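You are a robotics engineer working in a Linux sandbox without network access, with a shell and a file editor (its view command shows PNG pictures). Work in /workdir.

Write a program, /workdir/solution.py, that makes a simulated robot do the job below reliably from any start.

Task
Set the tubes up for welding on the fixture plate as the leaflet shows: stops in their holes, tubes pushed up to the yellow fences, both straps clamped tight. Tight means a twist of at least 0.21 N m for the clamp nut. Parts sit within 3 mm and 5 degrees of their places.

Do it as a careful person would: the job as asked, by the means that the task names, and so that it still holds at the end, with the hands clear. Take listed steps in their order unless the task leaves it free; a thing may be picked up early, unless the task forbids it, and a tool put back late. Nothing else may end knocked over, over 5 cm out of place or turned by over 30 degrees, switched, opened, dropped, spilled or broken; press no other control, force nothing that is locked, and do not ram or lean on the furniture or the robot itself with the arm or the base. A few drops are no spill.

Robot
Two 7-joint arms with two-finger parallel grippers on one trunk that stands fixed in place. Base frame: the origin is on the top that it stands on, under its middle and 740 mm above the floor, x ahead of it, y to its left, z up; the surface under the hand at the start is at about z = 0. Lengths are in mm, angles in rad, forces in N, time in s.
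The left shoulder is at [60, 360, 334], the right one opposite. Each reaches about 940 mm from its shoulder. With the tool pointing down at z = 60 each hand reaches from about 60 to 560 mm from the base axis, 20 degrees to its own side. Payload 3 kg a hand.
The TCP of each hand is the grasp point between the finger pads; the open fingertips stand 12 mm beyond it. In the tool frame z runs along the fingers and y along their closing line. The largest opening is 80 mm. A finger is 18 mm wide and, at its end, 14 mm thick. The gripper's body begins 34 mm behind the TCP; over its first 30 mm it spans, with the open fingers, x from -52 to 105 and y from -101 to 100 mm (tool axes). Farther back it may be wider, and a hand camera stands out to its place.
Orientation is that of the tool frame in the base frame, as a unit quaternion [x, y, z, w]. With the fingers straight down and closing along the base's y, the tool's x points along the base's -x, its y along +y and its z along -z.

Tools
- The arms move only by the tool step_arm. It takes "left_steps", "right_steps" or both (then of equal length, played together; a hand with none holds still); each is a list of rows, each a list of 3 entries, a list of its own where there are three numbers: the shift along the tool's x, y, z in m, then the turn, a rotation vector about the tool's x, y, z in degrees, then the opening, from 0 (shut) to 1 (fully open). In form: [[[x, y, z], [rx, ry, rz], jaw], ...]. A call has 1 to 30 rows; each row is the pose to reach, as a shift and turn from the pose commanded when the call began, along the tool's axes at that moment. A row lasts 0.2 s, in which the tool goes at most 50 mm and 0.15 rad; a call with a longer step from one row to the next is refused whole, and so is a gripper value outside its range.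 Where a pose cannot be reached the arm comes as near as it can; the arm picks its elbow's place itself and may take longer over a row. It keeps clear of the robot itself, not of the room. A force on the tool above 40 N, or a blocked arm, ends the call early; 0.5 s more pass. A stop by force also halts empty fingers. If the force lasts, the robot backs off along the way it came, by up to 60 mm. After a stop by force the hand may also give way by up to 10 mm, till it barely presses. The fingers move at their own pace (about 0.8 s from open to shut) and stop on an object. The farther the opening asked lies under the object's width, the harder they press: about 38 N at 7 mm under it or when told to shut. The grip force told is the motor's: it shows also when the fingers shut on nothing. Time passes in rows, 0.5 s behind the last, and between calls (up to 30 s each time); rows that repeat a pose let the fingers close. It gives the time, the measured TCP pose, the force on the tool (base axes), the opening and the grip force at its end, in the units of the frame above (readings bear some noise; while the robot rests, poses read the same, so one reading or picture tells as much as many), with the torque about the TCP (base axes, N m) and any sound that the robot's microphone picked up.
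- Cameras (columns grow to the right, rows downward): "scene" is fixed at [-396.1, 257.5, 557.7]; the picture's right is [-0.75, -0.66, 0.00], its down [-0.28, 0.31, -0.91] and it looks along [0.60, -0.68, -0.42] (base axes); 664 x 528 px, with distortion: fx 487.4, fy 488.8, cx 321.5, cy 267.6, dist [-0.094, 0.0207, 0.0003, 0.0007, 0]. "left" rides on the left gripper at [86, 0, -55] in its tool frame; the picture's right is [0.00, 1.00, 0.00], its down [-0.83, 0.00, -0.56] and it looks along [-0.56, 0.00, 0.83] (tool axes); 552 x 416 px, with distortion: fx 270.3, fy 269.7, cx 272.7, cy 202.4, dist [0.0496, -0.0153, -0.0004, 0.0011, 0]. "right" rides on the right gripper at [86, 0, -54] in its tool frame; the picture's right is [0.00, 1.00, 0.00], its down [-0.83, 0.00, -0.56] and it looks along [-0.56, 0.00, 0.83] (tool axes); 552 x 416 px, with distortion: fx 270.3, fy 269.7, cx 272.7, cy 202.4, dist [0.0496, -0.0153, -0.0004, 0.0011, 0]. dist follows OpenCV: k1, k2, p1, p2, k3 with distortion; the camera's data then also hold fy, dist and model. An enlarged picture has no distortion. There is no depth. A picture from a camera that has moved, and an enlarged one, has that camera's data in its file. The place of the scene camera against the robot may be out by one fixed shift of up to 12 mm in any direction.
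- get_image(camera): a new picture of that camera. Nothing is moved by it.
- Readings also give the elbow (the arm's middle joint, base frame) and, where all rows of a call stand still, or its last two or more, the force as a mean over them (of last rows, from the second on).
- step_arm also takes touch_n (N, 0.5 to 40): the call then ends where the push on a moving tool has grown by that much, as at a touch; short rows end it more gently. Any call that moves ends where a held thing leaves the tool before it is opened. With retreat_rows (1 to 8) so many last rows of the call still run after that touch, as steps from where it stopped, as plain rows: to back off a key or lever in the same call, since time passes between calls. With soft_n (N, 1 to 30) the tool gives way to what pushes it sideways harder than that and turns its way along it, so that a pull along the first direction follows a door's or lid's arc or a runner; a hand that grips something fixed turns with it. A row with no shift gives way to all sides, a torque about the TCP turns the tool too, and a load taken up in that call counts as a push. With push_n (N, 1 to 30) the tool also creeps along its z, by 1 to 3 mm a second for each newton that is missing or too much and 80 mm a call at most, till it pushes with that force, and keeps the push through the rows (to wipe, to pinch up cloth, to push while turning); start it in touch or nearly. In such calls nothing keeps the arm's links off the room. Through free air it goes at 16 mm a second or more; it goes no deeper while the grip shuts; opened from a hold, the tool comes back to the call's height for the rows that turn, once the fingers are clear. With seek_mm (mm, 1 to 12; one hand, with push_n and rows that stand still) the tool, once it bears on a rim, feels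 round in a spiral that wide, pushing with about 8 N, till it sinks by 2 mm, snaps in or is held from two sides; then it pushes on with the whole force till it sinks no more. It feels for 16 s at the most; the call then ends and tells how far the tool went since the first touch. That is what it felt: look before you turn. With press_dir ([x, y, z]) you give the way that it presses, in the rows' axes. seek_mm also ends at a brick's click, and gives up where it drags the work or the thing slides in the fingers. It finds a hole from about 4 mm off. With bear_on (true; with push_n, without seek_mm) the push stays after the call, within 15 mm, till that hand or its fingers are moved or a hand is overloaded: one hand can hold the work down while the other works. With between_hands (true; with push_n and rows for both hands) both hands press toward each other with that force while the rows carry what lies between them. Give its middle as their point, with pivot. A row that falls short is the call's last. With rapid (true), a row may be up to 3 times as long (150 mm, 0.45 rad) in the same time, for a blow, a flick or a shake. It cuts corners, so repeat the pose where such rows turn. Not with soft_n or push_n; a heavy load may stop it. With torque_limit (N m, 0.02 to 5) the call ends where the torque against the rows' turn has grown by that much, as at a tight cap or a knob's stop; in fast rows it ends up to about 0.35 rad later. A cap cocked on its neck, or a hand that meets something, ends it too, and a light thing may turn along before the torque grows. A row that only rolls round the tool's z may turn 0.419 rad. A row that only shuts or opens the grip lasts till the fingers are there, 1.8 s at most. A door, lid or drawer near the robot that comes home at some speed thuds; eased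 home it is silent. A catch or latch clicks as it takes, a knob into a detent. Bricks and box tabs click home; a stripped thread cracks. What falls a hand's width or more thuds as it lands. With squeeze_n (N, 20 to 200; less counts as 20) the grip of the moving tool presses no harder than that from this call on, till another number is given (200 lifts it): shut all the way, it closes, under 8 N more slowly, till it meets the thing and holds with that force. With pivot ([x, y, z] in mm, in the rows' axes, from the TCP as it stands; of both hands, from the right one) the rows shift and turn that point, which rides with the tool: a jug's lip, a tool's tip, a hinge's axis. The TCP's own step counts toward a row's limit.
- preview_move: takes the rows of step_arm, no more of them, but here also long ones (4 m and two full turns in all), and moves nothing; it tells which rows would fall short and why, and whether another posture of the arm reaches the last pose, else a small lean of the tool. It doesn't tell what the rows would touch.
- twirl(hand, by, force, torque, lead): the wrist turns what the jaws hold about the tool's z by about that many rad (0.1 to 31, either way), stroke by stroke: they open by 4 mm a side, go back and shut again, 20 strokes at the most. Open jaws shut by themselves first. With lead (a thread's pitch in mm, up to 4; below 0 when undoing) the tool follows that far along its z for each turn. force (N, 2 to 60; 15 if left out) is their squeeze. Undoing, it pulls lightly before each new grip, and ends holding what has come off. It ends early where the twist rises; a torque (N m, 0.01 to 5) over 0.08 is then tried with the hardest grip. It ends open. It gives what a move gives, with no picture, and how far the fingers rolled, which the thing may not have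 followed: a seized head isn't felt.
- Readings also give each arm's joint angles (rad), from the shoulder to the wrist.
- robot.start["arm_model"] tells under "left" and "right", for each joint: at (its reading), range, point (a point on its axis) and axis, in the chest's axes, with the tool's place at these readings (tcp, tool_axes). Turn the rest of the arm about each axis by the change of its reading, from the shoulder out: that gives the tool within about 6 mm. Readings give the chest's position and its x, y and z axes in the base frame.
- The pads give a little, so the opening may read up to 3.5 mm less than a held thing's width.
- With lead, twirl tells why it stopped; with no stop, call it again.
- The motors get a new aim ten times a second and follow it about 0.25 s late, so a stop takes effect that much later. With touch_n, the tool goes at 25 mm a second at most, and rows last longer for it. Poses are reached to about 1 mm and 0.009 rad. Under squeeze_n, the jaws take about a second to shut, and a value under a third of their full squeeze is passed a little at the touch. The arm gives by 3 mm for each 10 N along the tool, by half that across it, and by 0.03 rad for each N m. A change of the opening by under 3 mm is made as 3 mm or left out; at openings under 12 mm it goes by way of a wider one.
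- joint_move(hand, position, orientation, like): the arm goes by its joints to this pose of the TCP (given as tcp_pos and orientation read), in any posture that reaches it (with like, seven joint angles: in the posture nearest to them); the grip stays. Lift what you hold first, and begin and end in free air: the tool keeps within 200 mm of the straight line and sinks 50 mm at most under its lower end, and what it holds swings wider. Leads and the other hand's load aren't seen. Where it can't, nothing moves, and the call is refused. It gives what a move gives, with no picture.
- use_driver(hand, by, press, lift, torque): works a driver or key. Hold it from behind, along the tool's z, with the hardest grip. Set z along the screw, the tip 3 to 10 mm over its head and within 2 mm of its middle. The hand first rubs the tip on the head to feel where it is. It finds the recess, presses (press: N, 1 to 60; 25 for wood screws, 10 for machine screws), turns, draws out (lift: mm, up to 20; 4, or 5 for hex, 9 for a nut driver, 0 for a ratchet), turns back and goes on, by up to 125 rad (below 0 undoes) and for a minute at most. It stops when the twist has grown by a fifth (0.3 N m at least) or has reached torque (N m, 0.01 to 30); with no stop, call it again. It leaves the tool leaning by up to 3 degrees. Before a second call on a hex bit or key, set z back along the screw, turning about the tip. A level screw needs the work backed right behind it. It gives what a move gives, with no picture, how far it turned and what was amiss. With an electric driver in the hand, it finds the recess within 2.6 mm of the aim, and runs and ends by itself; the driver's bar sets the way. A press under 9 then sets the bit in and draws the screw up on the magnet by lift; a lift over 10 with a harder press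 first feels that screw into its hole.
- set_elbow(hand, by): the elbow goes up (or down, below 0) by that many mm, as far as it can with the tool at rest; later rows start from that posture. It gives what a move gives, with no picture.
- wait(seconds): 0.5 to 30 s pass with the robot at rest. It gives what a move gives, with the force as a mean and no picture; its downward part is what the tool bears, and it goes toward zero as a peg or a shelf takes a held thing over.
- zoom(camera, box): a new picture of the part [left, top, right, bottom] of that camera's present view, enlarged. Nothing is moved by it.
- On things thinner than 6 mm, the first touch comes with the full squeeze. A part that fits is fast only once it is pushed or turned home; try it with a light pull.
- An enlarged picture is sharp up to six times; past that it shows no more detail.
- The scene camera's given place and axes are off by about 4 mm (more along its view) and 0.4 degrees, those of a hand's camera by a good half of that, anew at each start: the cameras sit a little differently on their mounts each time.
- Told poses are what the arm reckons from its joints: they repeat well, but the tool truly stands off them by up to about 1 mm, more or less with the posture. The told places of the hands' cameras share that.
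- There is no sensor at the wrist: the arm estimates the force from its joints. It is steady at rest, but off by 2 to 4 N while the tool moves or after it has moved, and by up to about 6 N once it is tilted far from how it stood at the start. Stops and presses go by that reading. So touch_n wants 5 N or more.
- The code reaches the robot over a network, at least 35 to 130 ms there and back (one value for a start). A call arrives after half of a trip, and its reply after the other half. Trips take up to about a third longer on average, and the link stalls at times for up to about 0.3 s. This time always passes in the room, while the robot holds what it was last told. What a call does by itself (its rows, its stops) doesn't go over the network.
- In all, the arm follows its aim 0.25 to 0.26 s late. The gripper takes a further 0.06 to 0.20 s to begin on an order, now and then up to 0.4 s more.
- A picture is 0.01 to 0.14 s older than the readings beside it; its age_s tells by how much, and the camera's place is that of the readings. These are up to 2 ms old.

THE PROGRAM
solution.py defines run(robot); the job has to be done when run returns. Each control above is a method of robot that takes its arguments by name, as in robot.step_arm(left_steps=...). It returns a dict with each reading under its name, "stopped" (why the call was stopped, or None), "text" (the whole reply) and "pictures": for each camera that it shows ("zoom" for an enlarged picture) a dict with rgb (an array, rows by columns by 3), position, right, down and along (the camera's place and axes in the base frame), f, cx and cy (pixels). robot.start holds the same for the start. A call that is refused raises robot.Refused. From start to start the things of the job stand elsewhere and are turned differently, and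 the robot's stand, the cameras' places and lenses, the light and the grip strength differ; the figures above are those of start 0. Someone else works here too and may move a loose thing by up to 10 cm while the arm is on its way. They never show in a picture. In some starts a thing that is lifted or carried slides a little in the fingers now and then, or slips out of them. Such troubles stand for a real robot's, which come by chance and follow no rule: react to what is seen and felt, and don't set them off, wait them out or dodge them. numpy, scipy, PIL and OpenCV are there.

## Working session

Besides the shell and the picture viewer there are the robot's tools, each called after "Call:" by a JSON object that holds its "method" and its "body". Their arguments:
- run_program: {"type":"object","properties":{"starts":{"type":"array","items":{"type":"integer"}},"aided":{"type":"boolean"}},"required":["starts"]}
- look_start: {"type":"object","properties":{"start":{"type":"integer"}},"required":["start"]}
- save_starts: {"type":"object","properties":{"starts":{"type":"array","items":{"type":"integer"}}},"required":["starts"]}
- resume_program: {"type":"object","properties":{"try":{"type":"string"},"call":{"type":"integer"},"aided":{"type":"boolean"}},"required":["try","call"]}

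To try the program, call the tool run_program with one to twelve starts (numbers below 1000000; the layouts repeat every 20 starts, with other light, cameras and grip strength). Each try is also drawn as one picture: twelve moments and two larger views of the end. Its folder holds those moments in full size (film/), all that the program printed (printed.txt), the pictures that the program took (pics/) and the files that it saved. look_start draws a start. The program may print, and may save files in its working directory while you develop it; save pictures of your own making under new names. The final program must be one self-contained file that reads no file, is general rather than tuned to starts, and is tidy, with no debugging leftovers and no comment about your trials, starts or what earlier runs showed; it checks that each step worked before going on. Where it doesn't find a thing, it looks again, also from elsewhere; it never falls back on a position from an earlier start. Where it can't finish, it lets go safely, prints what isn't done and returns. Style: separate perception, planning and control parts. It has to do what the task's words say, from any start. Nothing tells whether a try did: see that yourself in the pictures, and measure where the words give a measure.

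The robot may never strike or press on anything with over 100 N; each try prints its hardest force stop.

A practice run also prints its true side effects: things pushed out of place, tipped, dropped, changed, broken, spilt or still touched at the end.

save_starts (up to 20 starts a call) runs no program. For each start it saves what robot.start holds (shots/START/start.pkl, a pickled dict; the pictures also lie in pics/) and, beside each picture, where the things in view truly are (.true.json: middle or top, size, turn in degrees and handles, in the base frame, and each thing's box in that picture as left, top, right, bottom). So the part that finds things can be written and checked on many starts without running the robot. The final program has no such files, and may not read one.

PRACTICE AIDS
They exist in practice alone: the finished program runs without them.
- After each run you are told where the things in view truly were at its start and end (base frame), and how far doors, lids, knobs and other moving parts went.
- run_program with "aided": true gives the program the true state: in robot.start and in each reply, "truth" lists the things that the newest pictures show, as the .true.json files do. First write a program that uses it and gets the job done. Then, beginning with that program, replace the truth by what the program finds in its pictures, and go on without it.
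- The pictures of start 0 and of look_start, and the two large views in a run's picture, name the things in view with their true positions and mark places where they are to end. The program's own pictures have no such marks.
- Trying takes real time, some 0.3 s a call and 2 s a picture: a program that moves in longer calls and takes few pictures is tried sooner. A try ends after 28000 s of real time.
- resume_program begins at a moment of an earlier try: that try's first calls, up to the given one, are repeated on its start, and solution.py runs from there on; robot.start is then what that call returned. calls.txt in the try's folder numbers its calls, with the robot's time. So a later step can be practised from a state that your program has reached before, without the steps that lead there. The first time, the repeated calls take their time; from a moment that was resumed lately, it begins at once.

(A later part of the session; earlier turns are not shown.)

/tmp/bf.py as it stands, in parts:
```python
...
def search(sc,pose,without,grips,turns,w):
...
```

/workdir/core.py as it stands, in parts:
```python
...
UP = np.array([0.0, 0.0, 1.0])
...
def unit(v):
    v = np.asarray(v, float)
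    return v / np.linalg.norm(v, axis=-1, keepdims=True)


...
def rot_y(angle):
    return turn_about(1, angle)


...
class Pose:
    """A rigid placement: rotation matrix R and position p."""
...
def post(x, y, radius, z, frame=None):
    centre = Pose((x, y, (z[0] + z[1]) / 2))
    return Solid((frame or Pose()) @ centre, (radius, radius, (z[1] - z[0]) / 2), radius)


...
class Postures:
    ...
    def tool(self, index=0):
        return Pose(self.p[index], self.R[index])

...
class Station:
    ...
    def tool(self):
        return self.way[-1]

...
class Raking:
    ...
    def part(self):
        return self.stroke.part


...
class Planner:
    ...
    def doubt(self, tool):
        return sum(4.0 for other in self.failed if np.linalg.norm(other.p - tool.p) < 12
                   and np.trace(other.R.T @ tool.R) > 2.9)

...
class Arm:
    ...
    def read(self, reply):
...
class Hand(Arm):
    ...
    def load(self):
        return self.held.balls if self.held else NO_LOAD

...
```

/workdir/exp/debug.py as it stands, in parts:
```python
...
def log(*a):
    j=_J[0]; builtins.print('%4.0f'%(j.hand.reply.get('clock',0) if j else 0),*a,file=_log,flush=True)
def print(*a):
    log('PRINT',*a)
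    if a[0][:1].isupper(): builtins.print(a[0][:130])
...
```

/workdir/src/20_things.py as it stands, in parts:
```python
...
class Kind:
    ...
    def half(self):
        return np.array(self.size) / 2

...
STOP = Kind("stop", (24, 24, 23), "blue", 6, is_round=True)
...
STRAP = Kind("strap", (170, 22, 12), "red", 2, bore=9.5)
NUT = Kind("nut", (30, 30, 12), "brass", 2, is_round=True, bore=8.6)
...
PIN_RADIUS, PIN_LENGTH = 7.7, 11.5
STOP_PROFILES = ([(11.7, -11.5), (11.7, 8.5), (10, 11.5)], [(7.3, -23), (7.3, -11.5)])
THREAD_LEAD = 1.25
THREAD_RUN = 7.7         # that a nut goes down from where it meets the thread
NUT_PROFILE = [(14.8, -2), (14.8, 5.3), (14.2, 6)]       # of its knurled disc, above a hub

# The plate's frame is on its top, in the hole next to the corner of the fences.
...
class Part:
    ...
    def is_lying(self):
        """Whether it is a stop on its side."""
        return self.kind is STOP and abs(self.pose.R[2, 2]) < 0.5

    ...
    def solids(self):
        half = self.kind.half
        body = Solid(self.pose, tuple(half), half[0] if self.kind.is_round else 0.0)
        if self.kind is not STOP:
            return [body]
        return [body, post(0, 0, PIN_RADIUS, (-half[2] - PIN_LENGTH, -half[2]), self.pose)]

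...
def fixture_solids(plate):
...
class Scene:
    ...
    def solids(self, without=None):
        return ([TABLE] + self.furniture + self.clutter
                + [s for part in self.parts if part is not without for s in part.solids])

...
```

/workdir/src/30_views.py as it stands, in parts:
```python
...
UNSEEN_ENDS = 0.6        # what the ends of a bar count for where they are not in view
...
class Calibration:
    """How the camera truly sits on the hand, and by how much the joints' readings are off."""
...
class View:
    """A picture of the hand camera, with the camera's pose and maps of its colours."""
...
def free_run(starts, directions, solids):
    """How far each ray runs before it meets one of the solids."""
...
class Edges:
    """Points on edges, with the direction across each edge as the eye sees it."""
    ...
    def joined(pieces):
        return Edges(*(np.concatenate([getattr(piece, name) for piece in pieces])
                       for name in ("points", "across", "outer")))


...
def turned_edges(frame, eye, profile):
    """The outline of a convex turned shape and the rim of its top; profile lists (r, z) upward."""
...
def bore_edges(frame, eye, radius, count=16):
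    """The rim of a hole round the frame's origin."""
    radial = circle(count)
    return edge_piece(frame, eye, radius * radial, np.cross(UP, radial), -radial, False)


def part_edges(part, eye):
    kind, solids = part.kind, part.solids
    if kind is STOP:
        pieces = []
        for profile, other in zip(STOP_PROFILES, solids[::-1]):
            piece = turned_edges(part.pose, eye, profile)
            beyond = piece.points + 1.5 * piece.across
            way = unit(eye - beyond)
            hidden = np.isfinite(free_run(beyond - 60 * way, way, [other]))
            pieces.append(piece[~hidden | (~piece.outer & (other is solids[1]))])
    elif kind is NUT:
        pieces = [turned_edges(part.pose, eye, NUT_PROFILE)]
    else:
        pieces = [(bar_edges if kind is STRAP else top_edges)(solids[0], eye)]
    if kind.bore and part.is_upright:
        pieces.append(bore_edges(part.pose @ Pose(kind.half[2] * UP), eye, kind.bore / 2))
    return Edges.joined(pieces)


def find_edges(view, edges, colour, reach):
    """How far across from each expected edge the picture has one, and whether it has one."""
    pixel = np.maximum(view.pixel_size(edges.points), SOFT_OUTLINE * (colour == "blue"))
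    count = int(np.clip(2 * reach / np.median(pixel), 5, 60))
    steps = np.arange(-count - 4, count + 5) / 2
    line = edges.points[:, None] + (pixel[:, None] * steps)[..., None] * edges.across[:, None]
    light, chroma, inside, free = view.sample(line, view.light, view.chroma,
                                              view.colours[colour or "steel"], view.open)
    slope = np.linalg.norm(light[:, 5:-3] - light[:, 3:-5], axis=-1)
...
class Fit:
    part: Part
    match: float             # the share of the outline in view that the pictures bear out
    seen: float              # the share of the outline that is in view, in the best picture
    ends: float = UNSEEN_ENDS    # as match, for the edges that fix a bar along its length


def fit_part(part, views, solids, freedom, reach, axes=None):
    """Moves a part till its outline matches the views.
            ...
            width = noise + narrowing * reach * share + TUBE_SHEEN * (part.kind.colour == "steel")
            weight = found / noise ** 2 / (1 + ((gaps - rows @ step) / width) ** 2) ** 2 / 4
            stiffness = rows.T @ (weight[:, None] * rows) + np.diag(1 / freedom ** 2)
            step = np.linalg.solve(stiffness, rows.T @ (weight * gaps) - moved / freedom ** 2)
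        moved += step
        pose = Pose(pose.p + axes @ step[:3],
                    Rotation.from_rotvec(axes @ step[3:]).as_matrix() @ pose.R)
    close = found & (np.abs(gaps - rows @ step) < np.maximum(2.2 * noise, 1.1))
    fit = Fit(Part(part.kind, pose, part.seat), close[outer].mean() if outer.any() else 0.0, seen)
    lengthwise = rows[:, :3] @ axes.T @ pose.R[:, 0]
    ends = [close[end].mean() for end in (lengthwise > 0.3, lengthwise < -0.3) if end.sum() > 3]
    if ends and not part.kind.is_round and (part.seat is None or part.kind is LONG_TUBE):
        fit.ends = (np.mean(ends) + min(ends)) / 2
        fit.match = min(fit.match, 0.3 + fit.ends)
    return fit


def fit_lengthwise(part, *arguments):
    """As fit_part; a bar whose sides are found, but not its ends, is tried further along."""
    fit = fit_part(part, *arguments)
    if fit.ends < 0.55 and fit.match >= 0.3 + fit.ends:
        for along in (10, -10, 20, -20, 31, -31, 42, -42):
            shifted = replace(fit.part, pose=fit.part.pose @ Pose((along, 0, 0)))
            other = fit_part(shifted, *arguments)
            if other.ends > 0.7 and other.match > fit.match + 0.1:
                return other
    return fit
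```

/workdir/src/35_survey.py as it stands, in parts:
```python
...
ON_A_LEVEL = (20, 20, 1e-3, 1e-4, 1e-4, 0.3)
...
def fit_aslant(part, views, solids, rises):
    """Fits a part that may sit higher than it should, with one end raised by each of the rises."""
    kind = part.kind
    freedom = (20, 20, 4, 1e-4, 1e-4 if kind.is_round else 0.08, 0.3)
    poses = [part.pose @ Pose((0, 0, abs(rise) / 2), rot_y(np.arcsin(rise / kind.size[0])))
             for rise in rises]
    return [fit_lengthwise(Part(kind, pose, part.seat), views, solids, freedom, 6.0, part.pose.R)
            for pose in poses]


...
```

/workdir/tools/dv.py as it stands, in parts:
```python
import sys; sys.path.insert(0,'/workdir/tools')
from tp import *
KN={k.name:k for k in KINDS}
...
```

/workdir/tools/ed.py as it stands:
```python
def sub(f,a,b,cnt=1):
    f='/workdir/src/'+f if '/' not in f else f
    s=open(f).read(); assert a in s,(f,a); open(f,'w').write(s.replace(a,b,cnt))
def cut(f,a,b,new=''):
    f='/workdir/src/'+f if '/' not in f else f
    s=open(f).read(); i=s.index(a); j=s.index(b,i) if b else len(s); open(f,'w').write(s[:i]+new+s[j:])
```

```bash
cd /workdir && export OMP_NUM_THREADS=1 && cp -r src /tmp/src_055 && python - <<'E'
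exec(open('tools/ed.py').read())
# shapes
sub('20_things.py','''STOP_PROFILES = ([(11.7, -11.5), (11.7, 8.5), (10, 11.5)], [(7.3, -23), (7.3, -11.5)])
''','''PROFILES = {STOP: ([(11.7, -11.5), (11.7, 8.5), (10, 11.5)], [(7.3, -23), (7.3, -11.5)]),
            NUT: ([(14.8, -2), (14.8, 5.3), (14.2, 6)], [(8.8, -6), (8.8, -2)])}     # as (r, z)
UPSIDE_DOWN = Pose(R=rot_y(np.pi))
''')
sub('20_things.py','''NUT_PROFILE = [(14.8, -2), (14.8, 5.3), (14.2, 6)]       # of its knurled disc, above a hub
''','')
sub('20_things.py','''        """Whether it is a stop on its side."""
        return self.kind is STOP and abs''','''        """Whether it is a round part on its side."""
        return self.kind.is_round and abs''')
cut('30_views.py','def part_edges(','def find_edges(','''def part_edges(part, eye):
    kind, pose = part.kind, part.pose
    if kind.is_round:
        wide, narrow = PROFILES[kind]
        pieces = []
        for profile, other in ((wide, narrow), (narrow, wide)):
            piece = turned_edges(pose, eye, profile)
            beyond = piece.points + 1.5 * piece.across
            way = unit(eye - beyond)
            solid = post(0, 0, other[0][0] + 0.35, (other[0][1], other[-1][1]), pose)
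            hidden = np.isfinite(free_run(beyond - 60 * way, way, [solid]))
            pieces.append(piece[~hidden | (~piece.outer & (profile is wide))])
    else:
        pieces = [(bar_edges if kind is STRAP else top_edges)(part.solids[0], eye)]
    if kind.bore and abs(pose.R[2, 2]) > 0.9:
        top = pose @ Pose(np.sign(pose.R[2, 2]) * kind.half[2] * UP)
        pieces.append(bore_edges(top, eye, kind.bore / 2))
    return Edges.joined(pieces)


''')
sub('30_views.py','''    ends: float = UNSEEN_ENDS    # as match, for the edges that fix a bar along its length
''','''    inner: float = 0.0       # as match, for the edges within the outline
    ends: float = UNSEEN_ENDS    # as match, for the edges that fix a bar along its length
''')
sub('30_views.py','''    fit = Fit(Part(part.kind, pose, part.seat), close[outer].mean() if outer.any() else 0.0, seen)
''','''    match, inner = (close[chosen].sum() / max(chosen.sum(), 1) for chosen in (outer, ~outer))
    fit = Fit(Part(part.kind, pose, part.seat), match, seen, inner)
''')
cut('30_views.py','def fit_lengthwise(','    if fit.ends < 0.55','''def fit_best(part, *arguments):
    """As fit_part, with further tries where a part's outline leaves a doubt.

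    A nut may lie either way up. A bar whose sides are found, but not its ends, may lie
    further along.
    """
    fit = fit_part(part, *arguments)
    if part.kind is NUT:
        other = fit_part(replace(part, pose=part.pose @ UPSIDE_DOWN), *arguments)
        if other.match + other.inner > fit.match + fit.inner + 0.05:
            return replace(other, part=replace(other.part, pose=other.part.pose @ UPSIDE_DOWN))
''')
s=open('src/35_survey.py').read().replace('fit_lengthwise','fit_best'); open('src/35_survey.py','w').write(s)
E
./build.sh exp/debug.py; grep -n "fit_lengthwise\|STOP_PROFILES\|NUT_PROFILE" -r src tools exp | cut -c1-100
cat > /tmp/nf.py <<'E'
import sys,re; sys.path.insert(0,'/workdir/tools')
from dv import *
out=[]
for f in sorted(glob.glob('runs/05[0-5]*/log.txt')):
    L=open(f).read().split('\n'); R=f.split('/')[1]; innut=False
    if len(glob.glob('runs/'+R+'*'))>1: R=R+'/'
    for l in L:
        if 'pick the' in l: innut='pick the nut' in l
        m=re.search(r'(held|settle) v(\d+) (nut )?m ([\d.]+)',l)
        if not(m and innut): continue
        d=pickle.load(open(f'runs/{R}/v%03d.pkl'%int(m[2]),'rb'))
        v=View(d,Pose(d['tool_p'],d['tool_R']),d['q'],d['opening'],d['wood'],Calibration(d['mount'],d['offsets']))
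        if m[1]=='held':
            p=Part(NUT,v.tool@Pose(*d['held'][1:])); closing=v.tool.R[:,1]; ac=unit(np.cross(closing,UP)); A=(np.c_[ac,closing,np.cross(ac,closing)])
            args=([v],[],(0.6,0.5,1.2,0.008,0.01,0.008),6.0,A)
        else:
            P=[Part(KN[k],Pose(p,Rr)) for k,p,Rr,s in d['parts']]; p=min((x for x in P if x.kind is NUT),key=lambda x:np.linalg.norm(x.pose.p-v.tool.p))
            args=([v],[s for x in P if x is not p for s in x.solids]+fixture_solids(Pose(*d['plate'])),ON_A_LEVEL,6.0)
        a=fit_part(p,*args); b=fit_part(replace(p,pose=p.pose@UPSIDE_DOWN),*args)
        out.append((b.match+b.inner-a.match-a.inner,R,m[1],m[2],m[4],'up %.2f %.2f'%(a.match,a.inner),'inv %.2f %.2f'%(b.match,b.inner),(b.part.pose.p-a.part.pose.p).round(1)))
out.sort(key=lambda o:-o[0]); print(len(out))
for o in out[:34]: print('%.2f'%o[0],*o[1:])
E
python /tmp/nf.py
```

```text
237
0.44 055_start6 held 115 1.00 up 0.44 0.94 inv 0.88 0.94 [0.3 0.  0.5]
0.39 055_start10 settle 187 0.22 up 0.22 0.14 inv 0.44 0.31 [ 3.6 -1.5  0. ]
0.35 050_start209 settle 79 0.75 up 0.75 0.90 inv 1.00 1.00 [ 2.8 -1.8 -0. ]
0.32 055_start11 held 107 1.00 up 1.00 0.61 inv 0.93 1.00 [-0.4 -0.2  2.9]
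0.32 055_start2 settle 112 0.12 up 0.12 0.12 inv 0.25 0.31 [-3.3  1.  -0. ]
0.26 055_start2 settle 105 0.19 up 0.19 0.18 inv 0.44 0.19 [-0.9 -2.  -0. ]
0.23 055_start11 settle 106 0.88 up 0.88 0.86 inv 0.97 1.00 [ 1.4 -0.  -0. ]
0.21 050_start209 held 80 0.88 up 0.82 0.78 inv 0.81 1.00 [-0.4 -0.3  3. ]
0.19 055_start10 settle 136 0.91 up 0.91 0.90 inv 1.00 1.00 [ 2.9 -0.4 -0. ]
0.15 055_start6 held 117 1.00 up 0.90 0.91 inv 0.96 1.00 [ 0.4 -0.1  2.7]
0.14 050_start209 held 78 0.89 up 0.89 0.97 inv 1.00 1.00 [0.1 0.1 0.1]
0.13 055_start10 settle 194 0.41 up 0.41 0.18 inv 0.47 0.25 [-0.7 -0.6 -0. ]
0.12 055_start10 settle 127 0.97 up 0.97 0.91 inv 1.00 1.00 [1.7 2.1 0. ]
0.12 055_start0 held 104 1.00 up 0.94 0.87 inv 0.93 1.00 [ 0.4 -0.1  2.8]
0.11 055_start10 held 137 0.82 up 0.70 0.87 inv 0.68 1.00 [ 0.3 -0.3  2.5]
0.10 055_start10 settle 180 0.06 up 0.06 0.15 inv 0.06 0.25 [-0.4 -0.3 -0. ]
0.10 055_start10 settle 233 0.09 up 0.09 0.15 inv 0.09 0.25 [ 1.3  2.4 -0. ]
0.10 055_start6 settle 116 0.97 up 0.97 0.81 inv 0.88 1.00 [-2.5 -0.7 -0. ]
0.08 055_start10 held 128 0.94 up 0.95 0.87 inv 0.90 1.00 [0.3 0.2 2.7]
0.08 055_start10 settle 173 0.03 up 0.03 0.17 inv 0.03 0.25 [-1.8 -1.3  0. ]
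0.07 055_start10 settle 159 0.09 up 0.09 0.15 inv 0.06 0.25 [ 0.1 -2.  -0. ]
0.06 055_start5 held 98 1.00 up 1.00 0.94 inv 1.00 1.00 [ 0.4 -0.1  0.7]
0.05 055_start6 settle 114 0.97 up 0.97 0.89 inv 0.91 1.00 [-0.6  0.2 -0. ]
0.05 055_start0 settle 103 0.94 up 0.94 0.95 inv 1.00 0.94 [ 2. -0.  0.]
-0.01 055_start10 settle 166 0.09 up 0.09 0.17 inv 0.06 0.19 [ 0.5 -1.5  0. ]
-0.02 055_start10 settle 246 0.35 up 0.35 0.50 inv 0.45 0.38 [ 1.5  0.4 -0. ]
-0.04 053_start249 settle 64 0.97 up 0.97 0.95 inv 1.00 0.88 [ 1.2 -2.   0. ]
-0.09 055_start5 settle 97 0.94 up 0.94 1.00 inv 0.84 1.00 [-0.4  0.2 -0. ]
-0.10 052_start243 settle 117 1.00 up 1.00 0.98 inv 1.00 0.88 [-0.  -2.3  0. ]
-0.10 053_start241 settle 63 1.00 up 1.00 0.98 inv 1.00 0.88 [ 1.6 -0.  -0. ]
-0.10 050_start201 settle 85 1.00 up 1.00 0.98 inv 1.00 0.88 [ 1.5 -0.1  0. ]
-0.11 050_start209 settle 77 1.00 up 1.00 1.00 inv 0.89 1.00 [-0.6  0.1  0. ]
-0.12 050_start209 settle 70 1.00 up 1.00 0.93 inv 1.00 0.81 [ 1.2 -2.1  0. ]
-0.12 050_start201 settle 102 1.00 up 1.00 1.00 inv 1.00 0.88 [ 2.1 -0.6 -0. ]
```

```bash
cd /workdir && wc -l src/*.py && cat src/20_things.py
```

```text
    14 src/00_head.py
   136 src/10_geometry.py
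   255 src/20_things.py
   168 src/25_arm_model.py
   370 src/30_views.py
   478 src/35_survey.py
   223 src/45_paths.py
   613 src/50_handling.py
   105 src/60_control.py
   244 src/62_hand.py
   183 src/70_lookout.py
   453 src/80_job.py
  3242 total


# ======================================================================================
# The things of the job, and the set-up that the leaflet shows
# ======================================================================================

@dataclass(frozen=True)
class Kind:
    """A sort of part. Its frame is in the middle of its body, x along a bar, z up."""
    name: str
    size: tuple
    colour: str
    count: int
    is_round: bool = False
    bore: float = 0.0

    @property
    def width(self):
        return self.size[1]

    @property
    def half(self):
        return np.array(self.size) / 2

    @property
    def turns(self):
        """Turns about its z that leave it looking the same."""
        return [Pose(R=r) for r in rot_z(np.arange(0, 6.28, np.pi / (12 if self.is_round else 1)))]


STOP = Kind("stop", (24, 24, 23), "blue", 6, is_round=True)
LONG_TUBE = Kind("long tube", (275, 25, 25), "steel", 2)
SHORT_TUBE = Kind("short tube", (124, 25, 25), "steel", 3)
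STRAP = Kind("strap", (170, 22, 12), "red", 2, bore=9.5)
NUT = Kind("nut", (30, 30, 12), "brass", 2, is_round=True, bore=8.6)
KINDS = (STOP, LONG_TUBE, SHORT_TUBE, STRAP, NUT)
PIN_RADIUS, PIN_LENGTH = 7.7, 11.5
PROFILES = {STOP: ([(11.7, -11.5), (11.7, 8.5), (10, 11.5)], [(7.3, -23), (7.3, -11.5)]),
            NUT: ([(14.8, -2), (14.8, 5.3), (14.2, 6)], [(8.8, -6), (8.8, -2)])}     # as (r, z)
UPSIDE_DOWN = Pose(R=rot_y(np.pi))
THREAD_LEAD = 1.25
THREAD_RUN = 7.7         # that a nut goes down from where it meets the thread

# The plate's frame is on its top, in the hole next to the corner of the fences.
PLATE_HEIGHT = 20.0
HOLE_PITCH = 50.0
FENCE = 38.0
STUDS = [(-50.0, 0.0), (-50.0, -150.0)]
STUD_HEIGHT = 48.0
HOLES = np.array([(x, y, 0.0) for x in -HOLE_PITCH * np.arange(4)
                  for y in -HOLE_PITCH * np.arange(6) if (x, y) not in STUDS])
ACROSS = rot_z(np.pi / 2)
STOP_SEATS = [Pose((x, y, 11.5)) for x, y in
              ((-150, 0), (-150, -200), (-50, -50), (-50, -100), (-50, -200), (-50, -250))]
FAR_TUBE_SEAT = Pose((25.5, -99.5, 12.5), ACROSS)
NEAR_TUBE_SEAT = Pose((-123.5, -99.5, 12.5), ACROSS)
SHORT_TUBE_SEATS = [Pose((-49, y, 12.5)) for y in (25.5, -75, -225)]
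STRAP_SEATS = [Pose((x, y, 31)) for x, y in STUDS]
NUT_SEATS = [Pose((x, y, 43)) for x, y in STUDS]
BACKED_UP = NEAR_TUBE_SEAT.shifted((-1.6, 0, 0))         # while the short tubes go in
SEATS = {STOP: STOP_SEATS, LONG_TUBE: [FAR_TUBE_SEAT, NEAR_TUBE_SEAT],
         SHORT_TUBE: SHORT_TUBE_SEATS, STRAP: STRAP_SEATS, NUT: NUT_SEATS}

LEAFLET_WIDTH, LEAFLET_LENGTH, LEAFLET_DEPTH, LEAFLET_LEAN = 420.0, 306.0, 193.0, np.radians(30)
BLOCK_HALF, BLOCK_HEIGHT = (48.0, 75.0), 18.0


@dataclass(eq=False)
class Part:
    kind: Kind
    pose: Pose
    seat: Pose = None        # its place on the fixture, once it is there
    done: set = field(default_factory=set)       # the steps that it has been through there

    def __str__(self):
        return f"the {self.kind.name} at ({self.pose.p[0]:.0f}, {self.pose.p[1]:.0f})"

    @property
    def is_upright(self):
        return self.pose.R[2, 2] > 0.9

    @property
    def is_lying(self):
        """Whether it is a round part on its side."""
        return self.kind.is_round and abs(self.pose.R[2, 2]) < 0.5

    @property
    def heading(self):
        """Of its length."""
        if self.kind.is_round:
            return np.arctan2(*self.pose.R[1::-1, 2]) if self.is_lying else 0.0
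        return self.pose.yaw

    @property
    def ends(self):
        return self.pose(np.outer((1, -1), self.kind.half * (1, 0, 0)))

    @property
    def bottom(self):
        return min(solid.bounds()[0][2] for solid in self.solids)

    @property
    def top(self):
        return max(solid.bounds()[1][2] for solid in self.solids)

    def turned(self, axes):
        """The same part with other axes, resting on the same level."""
        other = Part(self.kind, Pose(self.pose.p, axes))
        return Part(self.kind, other.pose.shifted((self.bottom - other.bottom) * UP))

    @property
    def solids(self):
        half = self.kind.half
        body = Solid(self.pose, tuple(half), half[0] if self.kind.is_round else 0.0)
        if self.kind is not STOP:
            return [body]
        return [body, post(0, 0, PIN_RADIUS, (-half[2] - PIN_LENGTH, -half[2]), self.pose)]

    @property
    def balls(self):
        """Its shape as balls, for checks against solids."""
        x, y, z = self.kind.half
        if self.kind.is_round:
            local = beads((0, 0, 0), (0, 0, -z if self.kind is STOP else 0), x + 1, 2)
        else:
            local = as_balls(box_surface((-x, x), (-y, y), (-z, z), 13))
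        return np.c_[self.pose(local[:, :3]), local[:, 3]]


def span(kind, grip):
    """A part's size between the jaws; a stop may be held end on."""
    return kind.size[2] + PIN_LENGTH if abs(grip.R[2, 1]) > 0.7 else kind.width


def resting_height(kind):
    """Of a part's middle above what it stands on."""
    return kind.half[2] + (PIN_LENGTH if kind is STOP else 0)


def lying_axes(heading):
    """A stop on its side, its top end toward the heading."""
    return rot_z(heading) @ rot_y(np.pi / 2)


def fixture_solids(plate):
    outer = FENCE + 20
    return ([block((-178, 60), (-278, 60), (-PLATE_HEIGHT, 0), plate),
             block((FENCE, outer), (-260, outer), (0, 20), plate),
             block((-159, outer), (FENCE, outer), (0, 20), plate)]
            + [post(x, y, 4, (0, STUD_HEIGHT), plate) for x, y in STUDS]
            + [post(x, y, 6, (20, 21.5), plate) for x, y in
               ((48, 48), (48, -100), (48, -250), (-50, 48), (-150, 48))])


def leaflet_solids(foot, width=LEAFLET_WIDTH):
    """The leaning sheet and its stand; foot is the middle of its lower edge, x into it."""
    across = (-width / 2, width / 2)
    return [block((0, 130), across, (0, LEAFLET_LENGTH), foot @ Pose(R=rot_y(LEAFLET_LEAN))),
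            block((0, LEAFLET_DEPTH), across, (0, 4), foot)]


def block_solid(middle):
    return block((-BLOCK_HALF[0], BLOCK_HALF[0]), (-BLOCK_HALF[1], BLOCK_HALF[1]),
                 (0, BLOCK_HEIGHT), middle)


ROBOT_BASES = [s for y in (-360, 360) for s in (
    post(60, y, 76, (0, 330)), block((-100, 65), (y - 98, y + 98), (0, 140)))] + [
    post(0, 0, 30, (0, 1500)), post(0, 0, 56, (0, 75)), block((-130, 80), (-40, 40), (70, 110))]
TABLE = block((-2000, 2000), (-2000, 2000), (-100, 0))


@dataclass
class Scene:
    """What is known of the bench."""
    plate: Pose = None
    furniture: list = field(default_factory=list)
    clutter: list = field(default_factory=list)
    parts: list = field(default_factory=list)
    bench: tuple = None      # least and greatest x and y of the bench top
    bare: np.ndarray = None  # points of it round which nothing lies

    @property
    def floor(self):
        """The level of the bench top, as the hand camera has it."""
        return self.plate.p[2] - PLATE_HEIGHT

    def solids(self, without=None):
        return ([TABLE] + self.furniture + self.clutter
                + [s for part in self.parts if part is not without for s in part.solids])

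    def loose(self, kind=None):
        return [part for part in self.parts if kind in (None, part.kind) and part.seat is None]

    def movable(self):
        """The parts that may be taken out of the way; under a strap or nut all stay in place."""
        straps = list(filter(None, map(self.seated, STRAP_SEATS)))
        free = [strap for strap in straps if not self.nut_over(strap)]
        return self.loose() + free if straps else self.parts

    def nut_over(self, part):
        """A nut that holds a strap or a long tube down, or None."""
        return first(self.seated(seat) for seat, under in zip(NUT_SEATS, STRAP_SEATS)
                     if part.seat in (under, *SEATS[LONG_TUBE]))

    def barring(self, kind, seat):
        """The parts that have to come off again before one goes back into its seat."""
        if kind in (STRAP, NUT) or any(map(self.seated, NUT_SEATS)):
            return []
        tubes = [other for other in SHORT_TUBE_SEATS
                 if kind is LONG_TUBE or np.linalg.norm(other.p - seat.p) < 30]
        return list(filter(None, map(self.seated, STRAP_SEATS + tubes + [seat])))

    @property
    def is_complete(self):
        return all(sum(part.kind is kind for part in self.parts) == kind.count for kind in KINDS)

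    def without(self, parts):
        return replace(self, parts=[part for part in self.parts if part not in parts])

    def seated(self, seat):
        return first(part for part in self.parts if part.seat is seat)

    def reopen(self, part):
        """The steps for a part, and the pushes for the long tubes, are to be taken again."""
        for other in filter(None, (part, *map(self.seated, SEATS[LONG_TUBE]))):
            other.done.clear()

    def unseat(self, part):
        """A part counts as loose again, unless a nut holds it down."""
        self.reopen(part)
        if not self.nut_over(part):
            part.seat = None

    def is_on_plate(self, part):
        return fixture_solids(self.plate)[0].distance(part.pose.p * (1, 1, 0) + 10 * UP) < 0

    def is_sunk(self, part):
        """Whether a part would reach into the plate where that has no hole."""
        foot = self.plate.inverse()(part.pose(-resting_height(part.kind) * UP))
        return (self.is_on_plate(part) and part.bottom < self.plate.p[2] - 6
                and np.linalg.norm((HOLES - foot)[:, :2], axis=1).min() > 4)

    def off_seat(self, part, seat):
        """How far a part lies from a seat along and across it, and by how much it is turned."""
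        place = self.plate @ seat
        along, across, _ = np.abs(place.inverse()(part.pose.p))
        turn = 0.0 if part.kind.is_round else abs(wrap(part.pose.yaw - place.yaw, np.pi))
        return along, across, turn

    def gaps_at_stops(self, tube):
        """How far the near tube has to go back at each of its two stops."""
        (x0, y0, _), (x1, y1, _) = self.plate.inverse()(tube.ends)
        return np.array([x0 + (x1 - x0) * (seat.p[1] - y0) / (y1 - y0) - BACKED_UP.p[0]
                         for seat in STOP_SEATS[:2]])
```

```bash
cd /workdir && cat src/30_views.py
```

```text
# ======================================================================================
# Perception: pictures and the outlines in them
# ======================================================================================

TUBE_CORNER = 0.6        # by which the rounding takes a tube's bright top in
TUBE_SHEEN = 1.5         # by which the light makes that top look narrower or wider
SOFT_OUTLINE = 0.7       # over which the sheen on a stop blurs its outline
UNSEEN_ENDS = 0.6        # what the ends of a bar count for where they are not in view
GLARE = 0.8              # the contrast at which brightness tells an edge better than colour
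DARK_BORE = 0.3          # the least contrast at the rim of a strap's hole, whatever its colour
FINGER_HULLS = [box_surface((-11, 11), (-1.5, 16), (-8, 14), 30),
                np.vstack([box_surface((-11, 11), (4, 16), (-6, 10), 30),
                           box_surface((-13, 13), (8, 30), (-36, -20), 30)])]


def log_chroma(rgb):
    level = np.log(rgb + 4.0)
    return np.stack([level[..., 0] - level[..., 1], level[..., 2] - level[..., 1]], -1)


def wood_chroma(picture):
    """The bench's colour under the present light, against which other colours are told."""
    chroma = log_chroma(cv2.GaussianBlur(picture["rgb"].astype(np.float32), (0, 0), 1.5))
    chroma = chroma.reshape(-1, 2)
    warmth = chroma[:, 0] - chroma[:, 1]
    middle = np.median(chroma[warmth > np.percentile(warmth, 70)], 0)
    for _ in range(5):
        middle = np.median(chroma[np.linalg.norm(chroma - middle, axis=1) < 0.12], 0)
    return middle


def ramp(value, low, high):
    return np.clip((value - low) / (high - low), 0, 1).astype(np.float32)


class Calibration:
    """How the camera truly sits on the hand, and by how much the joints' readings are off."""

    def __init__(self, mount=(0.0,) * 6, offsets=(0.0,) * 7):
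        self.mount, self.offsets = np.array(mount), np.array(offsets)

    def corrected(self, told, readings):
        """The true pose of something on the hand, from the one that the arm reckons."""
        return Postures(readings + self.offsets).tool() @ Postures(readings).tool().inverse() @ told

    def camera(self, view):
        return self.corrected(view.told, view.readings).nudged(self.mount)


class View:
    """A picture of the hand camera, with the camera's pose and maps of its colours."""

    def __init__(self, picture, tool, readings, opening, wood, calibration):
        axes = np.c_[picture["right"], picture["down"], picture["along"]]
        self.told = Pose(picture["position"], Rotation.from_matrix(axes).as_matrix())
        self.tool, self.readings = tool, readings
        self.camera = calibration.camera(self)
        self.focal = np.array([picture["f"], picture.get("fy", picture["f"])])
        self.centre = np.array([picture["cx"], picture["cy"]])
        self.distortion = np.array(picture.get("dist", np.zeros(5)), float)
        self.rgb = cv2.GaussianBlur(picture["rgb"].astype(np.float32), (0, 0), 0.8)
        self.light = cv2.GaussianBlur((picture["rgb"] / np.float32(255)) ** 2.2, (0, 0), 0.8)
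        self.chroma = (log_chroma(self.rgb) - wood).astype(np.float32)
        red, blue = np.moveaxis(self.chroma, -1, 0)
        self.colours = {
            "blue": ramp(blue - red, 0.68, 0.95),
            "red": ramp(red, 0.3, 0.5),
            "brass": ramp(-blue, 0.14, 0.28) * ramp(-abs(red), -0.35, -0.25),
            "steel": ramp(blue - red, 0.2, 0.34) * ramp(red - blue, -0.9, -0.7),
            "wood": ramp(-abs(blue + 0.03), -0.2, -0.13) * ramp(-abs(red), -0.16, -0.09)}
        self.open = self.beside_fingers(opening) * self.mask_of(self.passes_arm)

    def beside_fingers(self, opening):
        mask = np.zeros(self.rgb.shape[:2], np.uint8)
        mask[2:-2, 2:-2] = 1
        for hull, side in itertools.product(FINGER_HULLS, (1, -1)):
            corners = self.project(self.tool((hull + (0, opening / 2, 0)) * (1, side, 1)))
            cv2.fillConvexPoly(mask, cv2.convexHull(corners.round().astype(np.int32)), 0)
        return mask.astype(np.float32)

    def passes_arm(self, ways):
        """Which rays from the eye pass the arm's own shoulder and elbow."""
        balls = Postures(self.readings).upper_arm_balls()[0]
        offsets = balls[:, :3] - self.eye
        misses = (offsets ** 2).sum(1) - np.maximum(ways @ offsets.T, 0) ** 2
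        return (misses > balls[:, 3] ** 2).all(1)

    def mask_of(self, test):
        """The mask of the picture where the directions of its rays pass a test."""
        rows, columns = self.rgb.shape[:2]
        pixels = np.stack(np.meshgrid(np.arange(1.5, columns, 4), np.arange(1.5, rows, 4)), -1)
        passed = test(unit(self.rays(pixels.reshape(-1, 2))) @ self.camera.R.T)
        coarse = passed.reshape(pixels.shape[:2]).astype(np.float32)
        return cv2.resize(coarse, (columns, rows)) > 0.9

    @property
    def eye(self):
        return self.camera.p

    def project(self, points):
        local = (points - self.eye) @ self.camera.R
        xy = local[..., :2] / np.maximum(local[..., 2:], 0.05 * np.abs(local).sum(-1)[..., None])
        x, y = np.moveaxis(np.clip(xy, -1.3, 1.3), -1, 0)
        k1, k2, p1, p2, _ = self.distortion
        r2 = x * x + y * y
        bend = np.stack([2 * p1 * x * y + p2 * (r2 + 2 * x * x),
                         2 * p2 * x * y + p1 * (r2 + 2 * y * y)], -1)
        return (xy * (1 + k1 * r2 + k2 * r2 * r2)[..., None] + bend) * self.focal + self.centre

    def rays(self, pixels):
        """Directions through the pixels, in the camera's own axes."""
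        xy = ((np.asarray(pixels, float) - self.centre) / self.focal).reshape(-1, 1, 2)
        xy = cv2.undistortPoints(xy, np.eye(3), self.distortion).reshape(-1, 2)
        return np.c_[xy, np.ones(len(xy))]

    def sample(self, points, *images):
        """The images' values at a two-dimensional array of points; zero outside the picture."""
        pixels = self.project(points).astype(np.float32)
        return [cv2.remap(image, pixels, None, cv2.INTER_LINEAR) for image in images]

    def pixel_size(self, points):
        return np.linalg.norm(points - self.eye, axis=-1) / self.focal[0]

    def sees(self, points, solids):
        """Which points are in the picture, with neither fingers nor solids before them."""
        seen = self.sample(points[None], self.open)[0][0] > 0.99
        back = self.eye - points[seen]
        seen[seen] = free_run(points[seen], unit(back), solids) > np.linalg.norm(back, axis=1)
        return seen

    def clear_of(self, solids, floor=0.0):
        """The mask of the picture where it looks past fingers and solids down to a level."""
        def reaches_floor(ways):
            run = np.minimum(free_run(self.eye[None], ways, solids), 5000)
            return self.eye[2] + run * ways[:, 2] < floor + 0.5
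        return cv2.erode(self.mask_of(reaches_floor) * self.open, np.ones((3, 3)))


def on_level(camera, rays, z):
    """Where the rays of a camera meet the level z."""
    rays = rays @ camera.R.T
    return camera.p + rays * ((z - camera.p[2]) / rays[:, 2:])


def free_run(starts, directions, solids):
    """How far each ray runs before it meets one of the solids."""
    run = np.full(len(directions), np.inf)
    for solid in solids:
        half = np.array(solid.half)
        start, way = (starts - solid.pose.p) @ solid.pose.R, directions @ solid.pose.R + 1e-9
        a, b = (-half - start) / way, (half - start) / way
        enter, leave = np.maximum(np.minimum(a, b).max(1), 0.5), np.maximum(a, b).min(1)
        if solid.rounding:
            flat = (way[:, :2] ** 2).sum(1)
            nearest = np.clip(-(start[:, :2] * way[:, :2]).sum(1) / flat, enter, leave)
            miss = np.linalg.norm(start[:, :2] + nearest[:, None] * way[:, :2], axis=1)
            leave = np.where(miss < half[0], leave, -1)
        run = np.where(enter < leave, np.minimum(run, enter), run)
    return run


@dataclass
class Edges:
    """Points on edges, with the direction across each edge as the eye sees it."""
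    points: np.ndarray
    across: np.ndarray       # away from the thing
    outer: np.ndarray        # whether the background lies beyond the edge

    def __getitem__(self, chosen):
        return Edges(self.points[chosen], self.across[chosen], self.outer[chosen])

    @staticmethod
    def joined(pieces):
        return Edges(*(np.concatenate([getattr(piece, name) for piece in pieces])
                       for name in ("points", "across", "outer")))


def edge_piece(frame, eye, points, along, away, outer):
    """Edge points given in a frame, from the direction along the edge and one away from it."""
    across = unit(np.cross(along, points - frame.inverse()(eye)))
    across = across * np.sign((across * away).sum(-1, keepdims=True) + 1e-9)
    return Edges(frame(points), across @ frame.R.T, np.broadcast_to(outer, len(points)))


def circle(count):
    angles = np.arange(count) * 2 * np.pi / count
    return np.c_[np.cos(angles), np.sin(angles), np.zeros(count)]


def turned_edges(frame, eye, profile):
    """The outline of a convex turned shape and the rim of its top; profile lists (r, z) upward."""
    local, radial, pieces = frame.inverse()(eye), circle(28), []
    slopes = [(b[1] - a[1], a[0] - b[0]) for a, b in zip(profile, profile[1:])]
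    normals = [unit(r * radial + z * UP) for r, z in [(0, -1), *slopes, (0, 1)]]
    for k, (radius, z) in enumerate(profile):
        points = radius * radial + z * UP
        below, above = (((local - points) * n).sum(1) > 0 for n in normals[k:k + 2])
        outer = below != above
        away = np.where(outer[:, None], normals[k] + normals[k + 1], radial)
        piece = edge_piece(frame, eye, points, np.cross(UP, radial), away, outer)
        pieces.append(piece[outer | (above & (k == len(profile) - 1))])
    (radius, low), (_, high) = profile[:2]
    if np.hypot(*local[:2]) > radius:
        spread = np.arccos(radius / np.hypot(*local[:2]))
        for angle in np.arctan2(local[1], local[0]) + np.array([spread, -spread]):
            away = rot_z(angle)[:, 0]
            line = radius * away + np.outer(np.arange(low + 1.5, high - 1, 3), UP)
            pieces.append(edge_piece(frame, eye, line, UP, away, True))
    return Edges.joined(pieces)


def bar_edges(solid, eye):
    """The outline of a box."""
    half, local, axes, pieces = np.array(solid.half), solid.pose.inverse()(eye), np.eye(3), []
    for k, a, b in itertools.product(range(3), (1, -1), (1, -1)):
        i, j = (k + 1) % 3, (k + 2) % 3
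        if (a * local[i] > half[i]) != (b * local[j] > half[j]):
            away = a * axes[i] + b * axes[j]
            spots = np.linspace(-1, 1, (int(half[0] / 3), 7, 3)[k]) * (half[k] - 2)
            pieces.append(edge_piece(solid.pose, eye, away * half + np.outer(spots, axes[k]),
                                     axes[k], away, True))
    return Edges.joined(pieces)


def top_edges(solid, eye):
    """The edges of a tube's top; its sides mirror the bench and cannot be told from it."""
    (length, width, height), (x, y, _), pieces = solid.half, np.eye(3), []
    for side in (1, -1):
        line = np.outer(np.linspace(4 - length, length - 4, int(length / 3)), x)
        corner = (0, side * (width - TUBE_CORNER), height - TUBE_CORNER)
        pieces.append(edge_piece(solid.pose, eye, line + corner, x, side * y, True))
        line = np.outer(np.linspace(4 - width, width - 4, 7), y)
        pieces.append(edge_piece(solid.pose, eye, line + (side * length, 0, height), y, side * x,
                                 side * solid.pose.inverse()(eye)[0] < length))
    return Edges.joined(pieces)


def bore_edges(frame, eye, radius, count=16):
    """The rim of a hole round the frame's origin."""
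    radial = circle(count)
    return edge_piece(frame, eye, radius * radial, np.cross(UP, radial), -radial, False)


def part_edges(part, eye):
    kind, pose = part.kind, part.pose
    if kind.is_round:
        wide, narrow = PROFILES[kind]
        pieces = []
        for profile, other in ((wide, narrow), (narrow, wide)):
            piece = turned_edges(pose, eye, profile)
            beyond = piece.points + 1.5 * piece.across
            way = unit(eye - beyond)
            solid = post(0, 0, other[0][0] + 0.35, (other[0][1], other[-1][1]), pose)
            hidden = np.isfinite(free_run(beyond - 60 * way, way, [solid]))
            pieces.append(piece[~hidden | (~piece.outer & (profile is wide))])
    else:
        pieces = [(bar_edges if kind is STRAP else top_edges)(part.solids[0], eye)]
    if kind.bore and abs(pose.R[2, 2]) > 0.9:
        top = pose @ Pose(np.sign(pose.R[2, 2]) * kind.half[2] * UP)
        pieces.append(bore_edges(top, eye, kind.bore / 2))
    return Edges.joined(pieces)


def find_edges(view, edges, colour, reach):
    """How far across from each expected edge the picture has one, and whether it has one."""
    pixel = np.maximum(view.pixel_size(edges.points), SOFT_OUTLINE * (colour == "blue"))
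    count = int(np.clip(2 * reach / np.median(pixel), 5, 60))
    steps = np.arange(-count - 4, count + 5) / 2
    line = edges.points[:, None] + (pixel[:, None] * steps)[..., None] * edges.across[:, None]
    light, chroma, inside, free = view.sample(line, view.light, view.chroma,
                                              view.colours[colour or "steel"], view.open)
    slope = np.linalg.norm(light[:, 5:-3] - light[:, 3:-5], axis=-1)
    contrast = slope / (light[:, 4:-4].mean(-1) + 0.02)
    fitting = in_view = (free[:, :-8] > 0.99) & (free[:, 8:] > 0.99)
    if colour:
        ends = 1 - (0.6 if colour == "steel" else 0.9) * inside[:, 8:] * edges.outer[:, None]
        fitting = fitting * inside[:, :-8] * ends
    if colour not in (None, "steel"):
        change = np.linalg.norm(chroma[:, 5:-3] - chroma[:, 3:-5], axis=-1)
        glaring = (contrast * inside[:, :-8]).max(1) > np.maximum(GLARE, 6 * change.max(1))
        fitting[glaring] = (in_view * inside[:, :-8])[glaring]
        by_colour = edges.outer & ~glaring
        slope[by_colour], contrast[by_colour] = change[by_colour], 2 * change[by_colour]
    if colour == "red":
        fitting[~edges.outer] = (in_view & (contrast > DARK_BORE))[~edges.outer]
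    peak = np.zeros(slope.shape, bool)
    peak[:, 1:-1] = (slope[:, 1:-1] >= slope[:, :-2]) & (slope[:, 1:-1] >= slope[:, 2:])
    strength = np.minimum(contrast, 0.7) * fitting * peak
    best = (strength * np.exp(-(steps[4:-4] * 2 / count) ** 2)).argmax(1).clip(1, 2 * count - 1)
    rows = np.arange(len(best))
    before, at, after = (slope[rows, best + d] for d in (-1, 0, 1))
    between_samples = np.clip((before - after) / (2 * (before - 2 * at + after) - 1e-9), -0.5, 0.5)
    return (best - count + between_samples) / 2 * pixel, strength[rows, best] > 0.055


@dataclass
class Fit:
    part: Part
    match: float             # the share of the outline in view that the pictures bear out
    seen: float              # the share of the outline that is in view, in the best picture
    inner: float = 0.0       # as match, for the edges within the outline
    ends: float = UNSEEN_ENDS    # as match, for the edges that fix a bar along its length


def fit_part(part, views, solids, freedom, reach, axes=None):
    """Moves a part till its outline matches the views.

    freedom holds standard deviations for shifts and turns along the axes given.
    """
    axes, freedom = np.eye(3) if axes is None else axes, np.array(freedom, float)
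    pose, moved = part.pose, np.zeros(6)
    solids = [s for s in solids if s.distance(pose.p) < 350]
    for share in (1, 1, 0.6, 0.35, 0.2, 0):
        rows, gaps, found, sizes, outer, seen = [], [], [], [], [], 0.0
        for view in views:
            edges = part_edges(Part(part.kind, pose), view.eye)
            pixel = view.pixel_size(edges.points)[:, None]
            visible = view.sees(edges.points + 2 * pixel * edges.across + 0.5 * UP, solids)
            visible &= view.sees(edges.points - 2 * pixel * edges.across, [])
            seen = max(seen, visible[edges.outer].mean())
            if visible.sum() >= 4:
                edges = edges[visible]
                gap, is_there = find_edges(view, edges, part.kind.colour, reach * share)
                rows.append(np.c_[edges.across @ axes,
                                  np.cross(edges.points - pose.p, edges.across) @ axes])
                gaps, found = gaps + [gap], found + [is_there]
                sizes, outer = sizes + [pixel[visible, 0]], outer + [edges.outer]
        if not rows:
            return Fit(part, 0.0, seen)
        rows, gaps, found, sizes, outer = map(np.concatenate, (rows, gaps, found, sizes, outer))
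        noise, step = 0.25 + 0.6 * sizes, np.zeros(6)
        for narrowing in (1, 0.4, 0.2):
            width = noise + narrowing * reach * share + TUBE_SHEEN * (part.kind.colour == "steel")
            weight = found / noise ** 2 / (1 + ((gaps - rows @ step) / width) ** 2) ** 2 / 4
            stiffness = rows.T @ (weight[:, None] * rows) + np.diag(1 / freedom ** 2)
            step = np.linalg.solve(stiffness, rows.T @ (weight * gaps) - moved / freedom ** 2)
        moved += step
        pose = Pose(pose.p + axes @ step[:3],
                    Rotation.from_rotvec(axes @ step[3:]).as_matrix() @ pose.R)
    close = found & (np.abs(gaps - rows @ step) < np.maximum(2.2 * noise, 1.1))
    match, inner = (close[chosen].sum() / max(chosen.sum(), 1) for chosen in (outer, ~outer))
    fit = Fit(Part(part.kind, pose, part.seat), match, seen, inner)
    lengthwise = rows[:, :3] @ axes.T @ pose.R[:, 0]
    ends = [close[end].mean() for end in (lengthwise > 0.3, lengthwise < -0.3) if end.sum() > 3]
    if ends and not part.kind.is_round and (part.seat is None or part.kind is LONG_TUBE):
        fit.ends = (np.mean(ends) + min(ends)) / 2
        fit.match = min(fit.match, 0.3 + fit.ends)
    return fit


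def fit_best(part, *arguments):
    """As fit_part, with further tries where a part's outline leaves a doubt.

    A nut may lie either way up. A bar whose sides are found, but not its ends, may lie
    further along.
    """
    fit = fit_part(part, *arguments)
    if part.kind is NUT:
        other = fit_part(replace(part, pose=part.pose @ UPSIDE_DOWN), *arguments)
        if other.match + other.inner > fit.match + fit.inner + 0.05:
            return replace(other, part=replace(other.part, pose=other.part.pose @ UPSIDE_DOWN))
    if fit.ends < 0.55 and fit.match >= 0.3 + fit.ends:
        for along in (10, -10, 20, -20, 31, -31, 42, -42):
            shifted = replace(fit.part, pose=fit.part.pose @ Pose((along, 0, 0)))
            other = fit_part(shifted, *arguments)
            if other.ends > 0.7 and other.match > fit.match + 0.1:
                return other
    return fit
```

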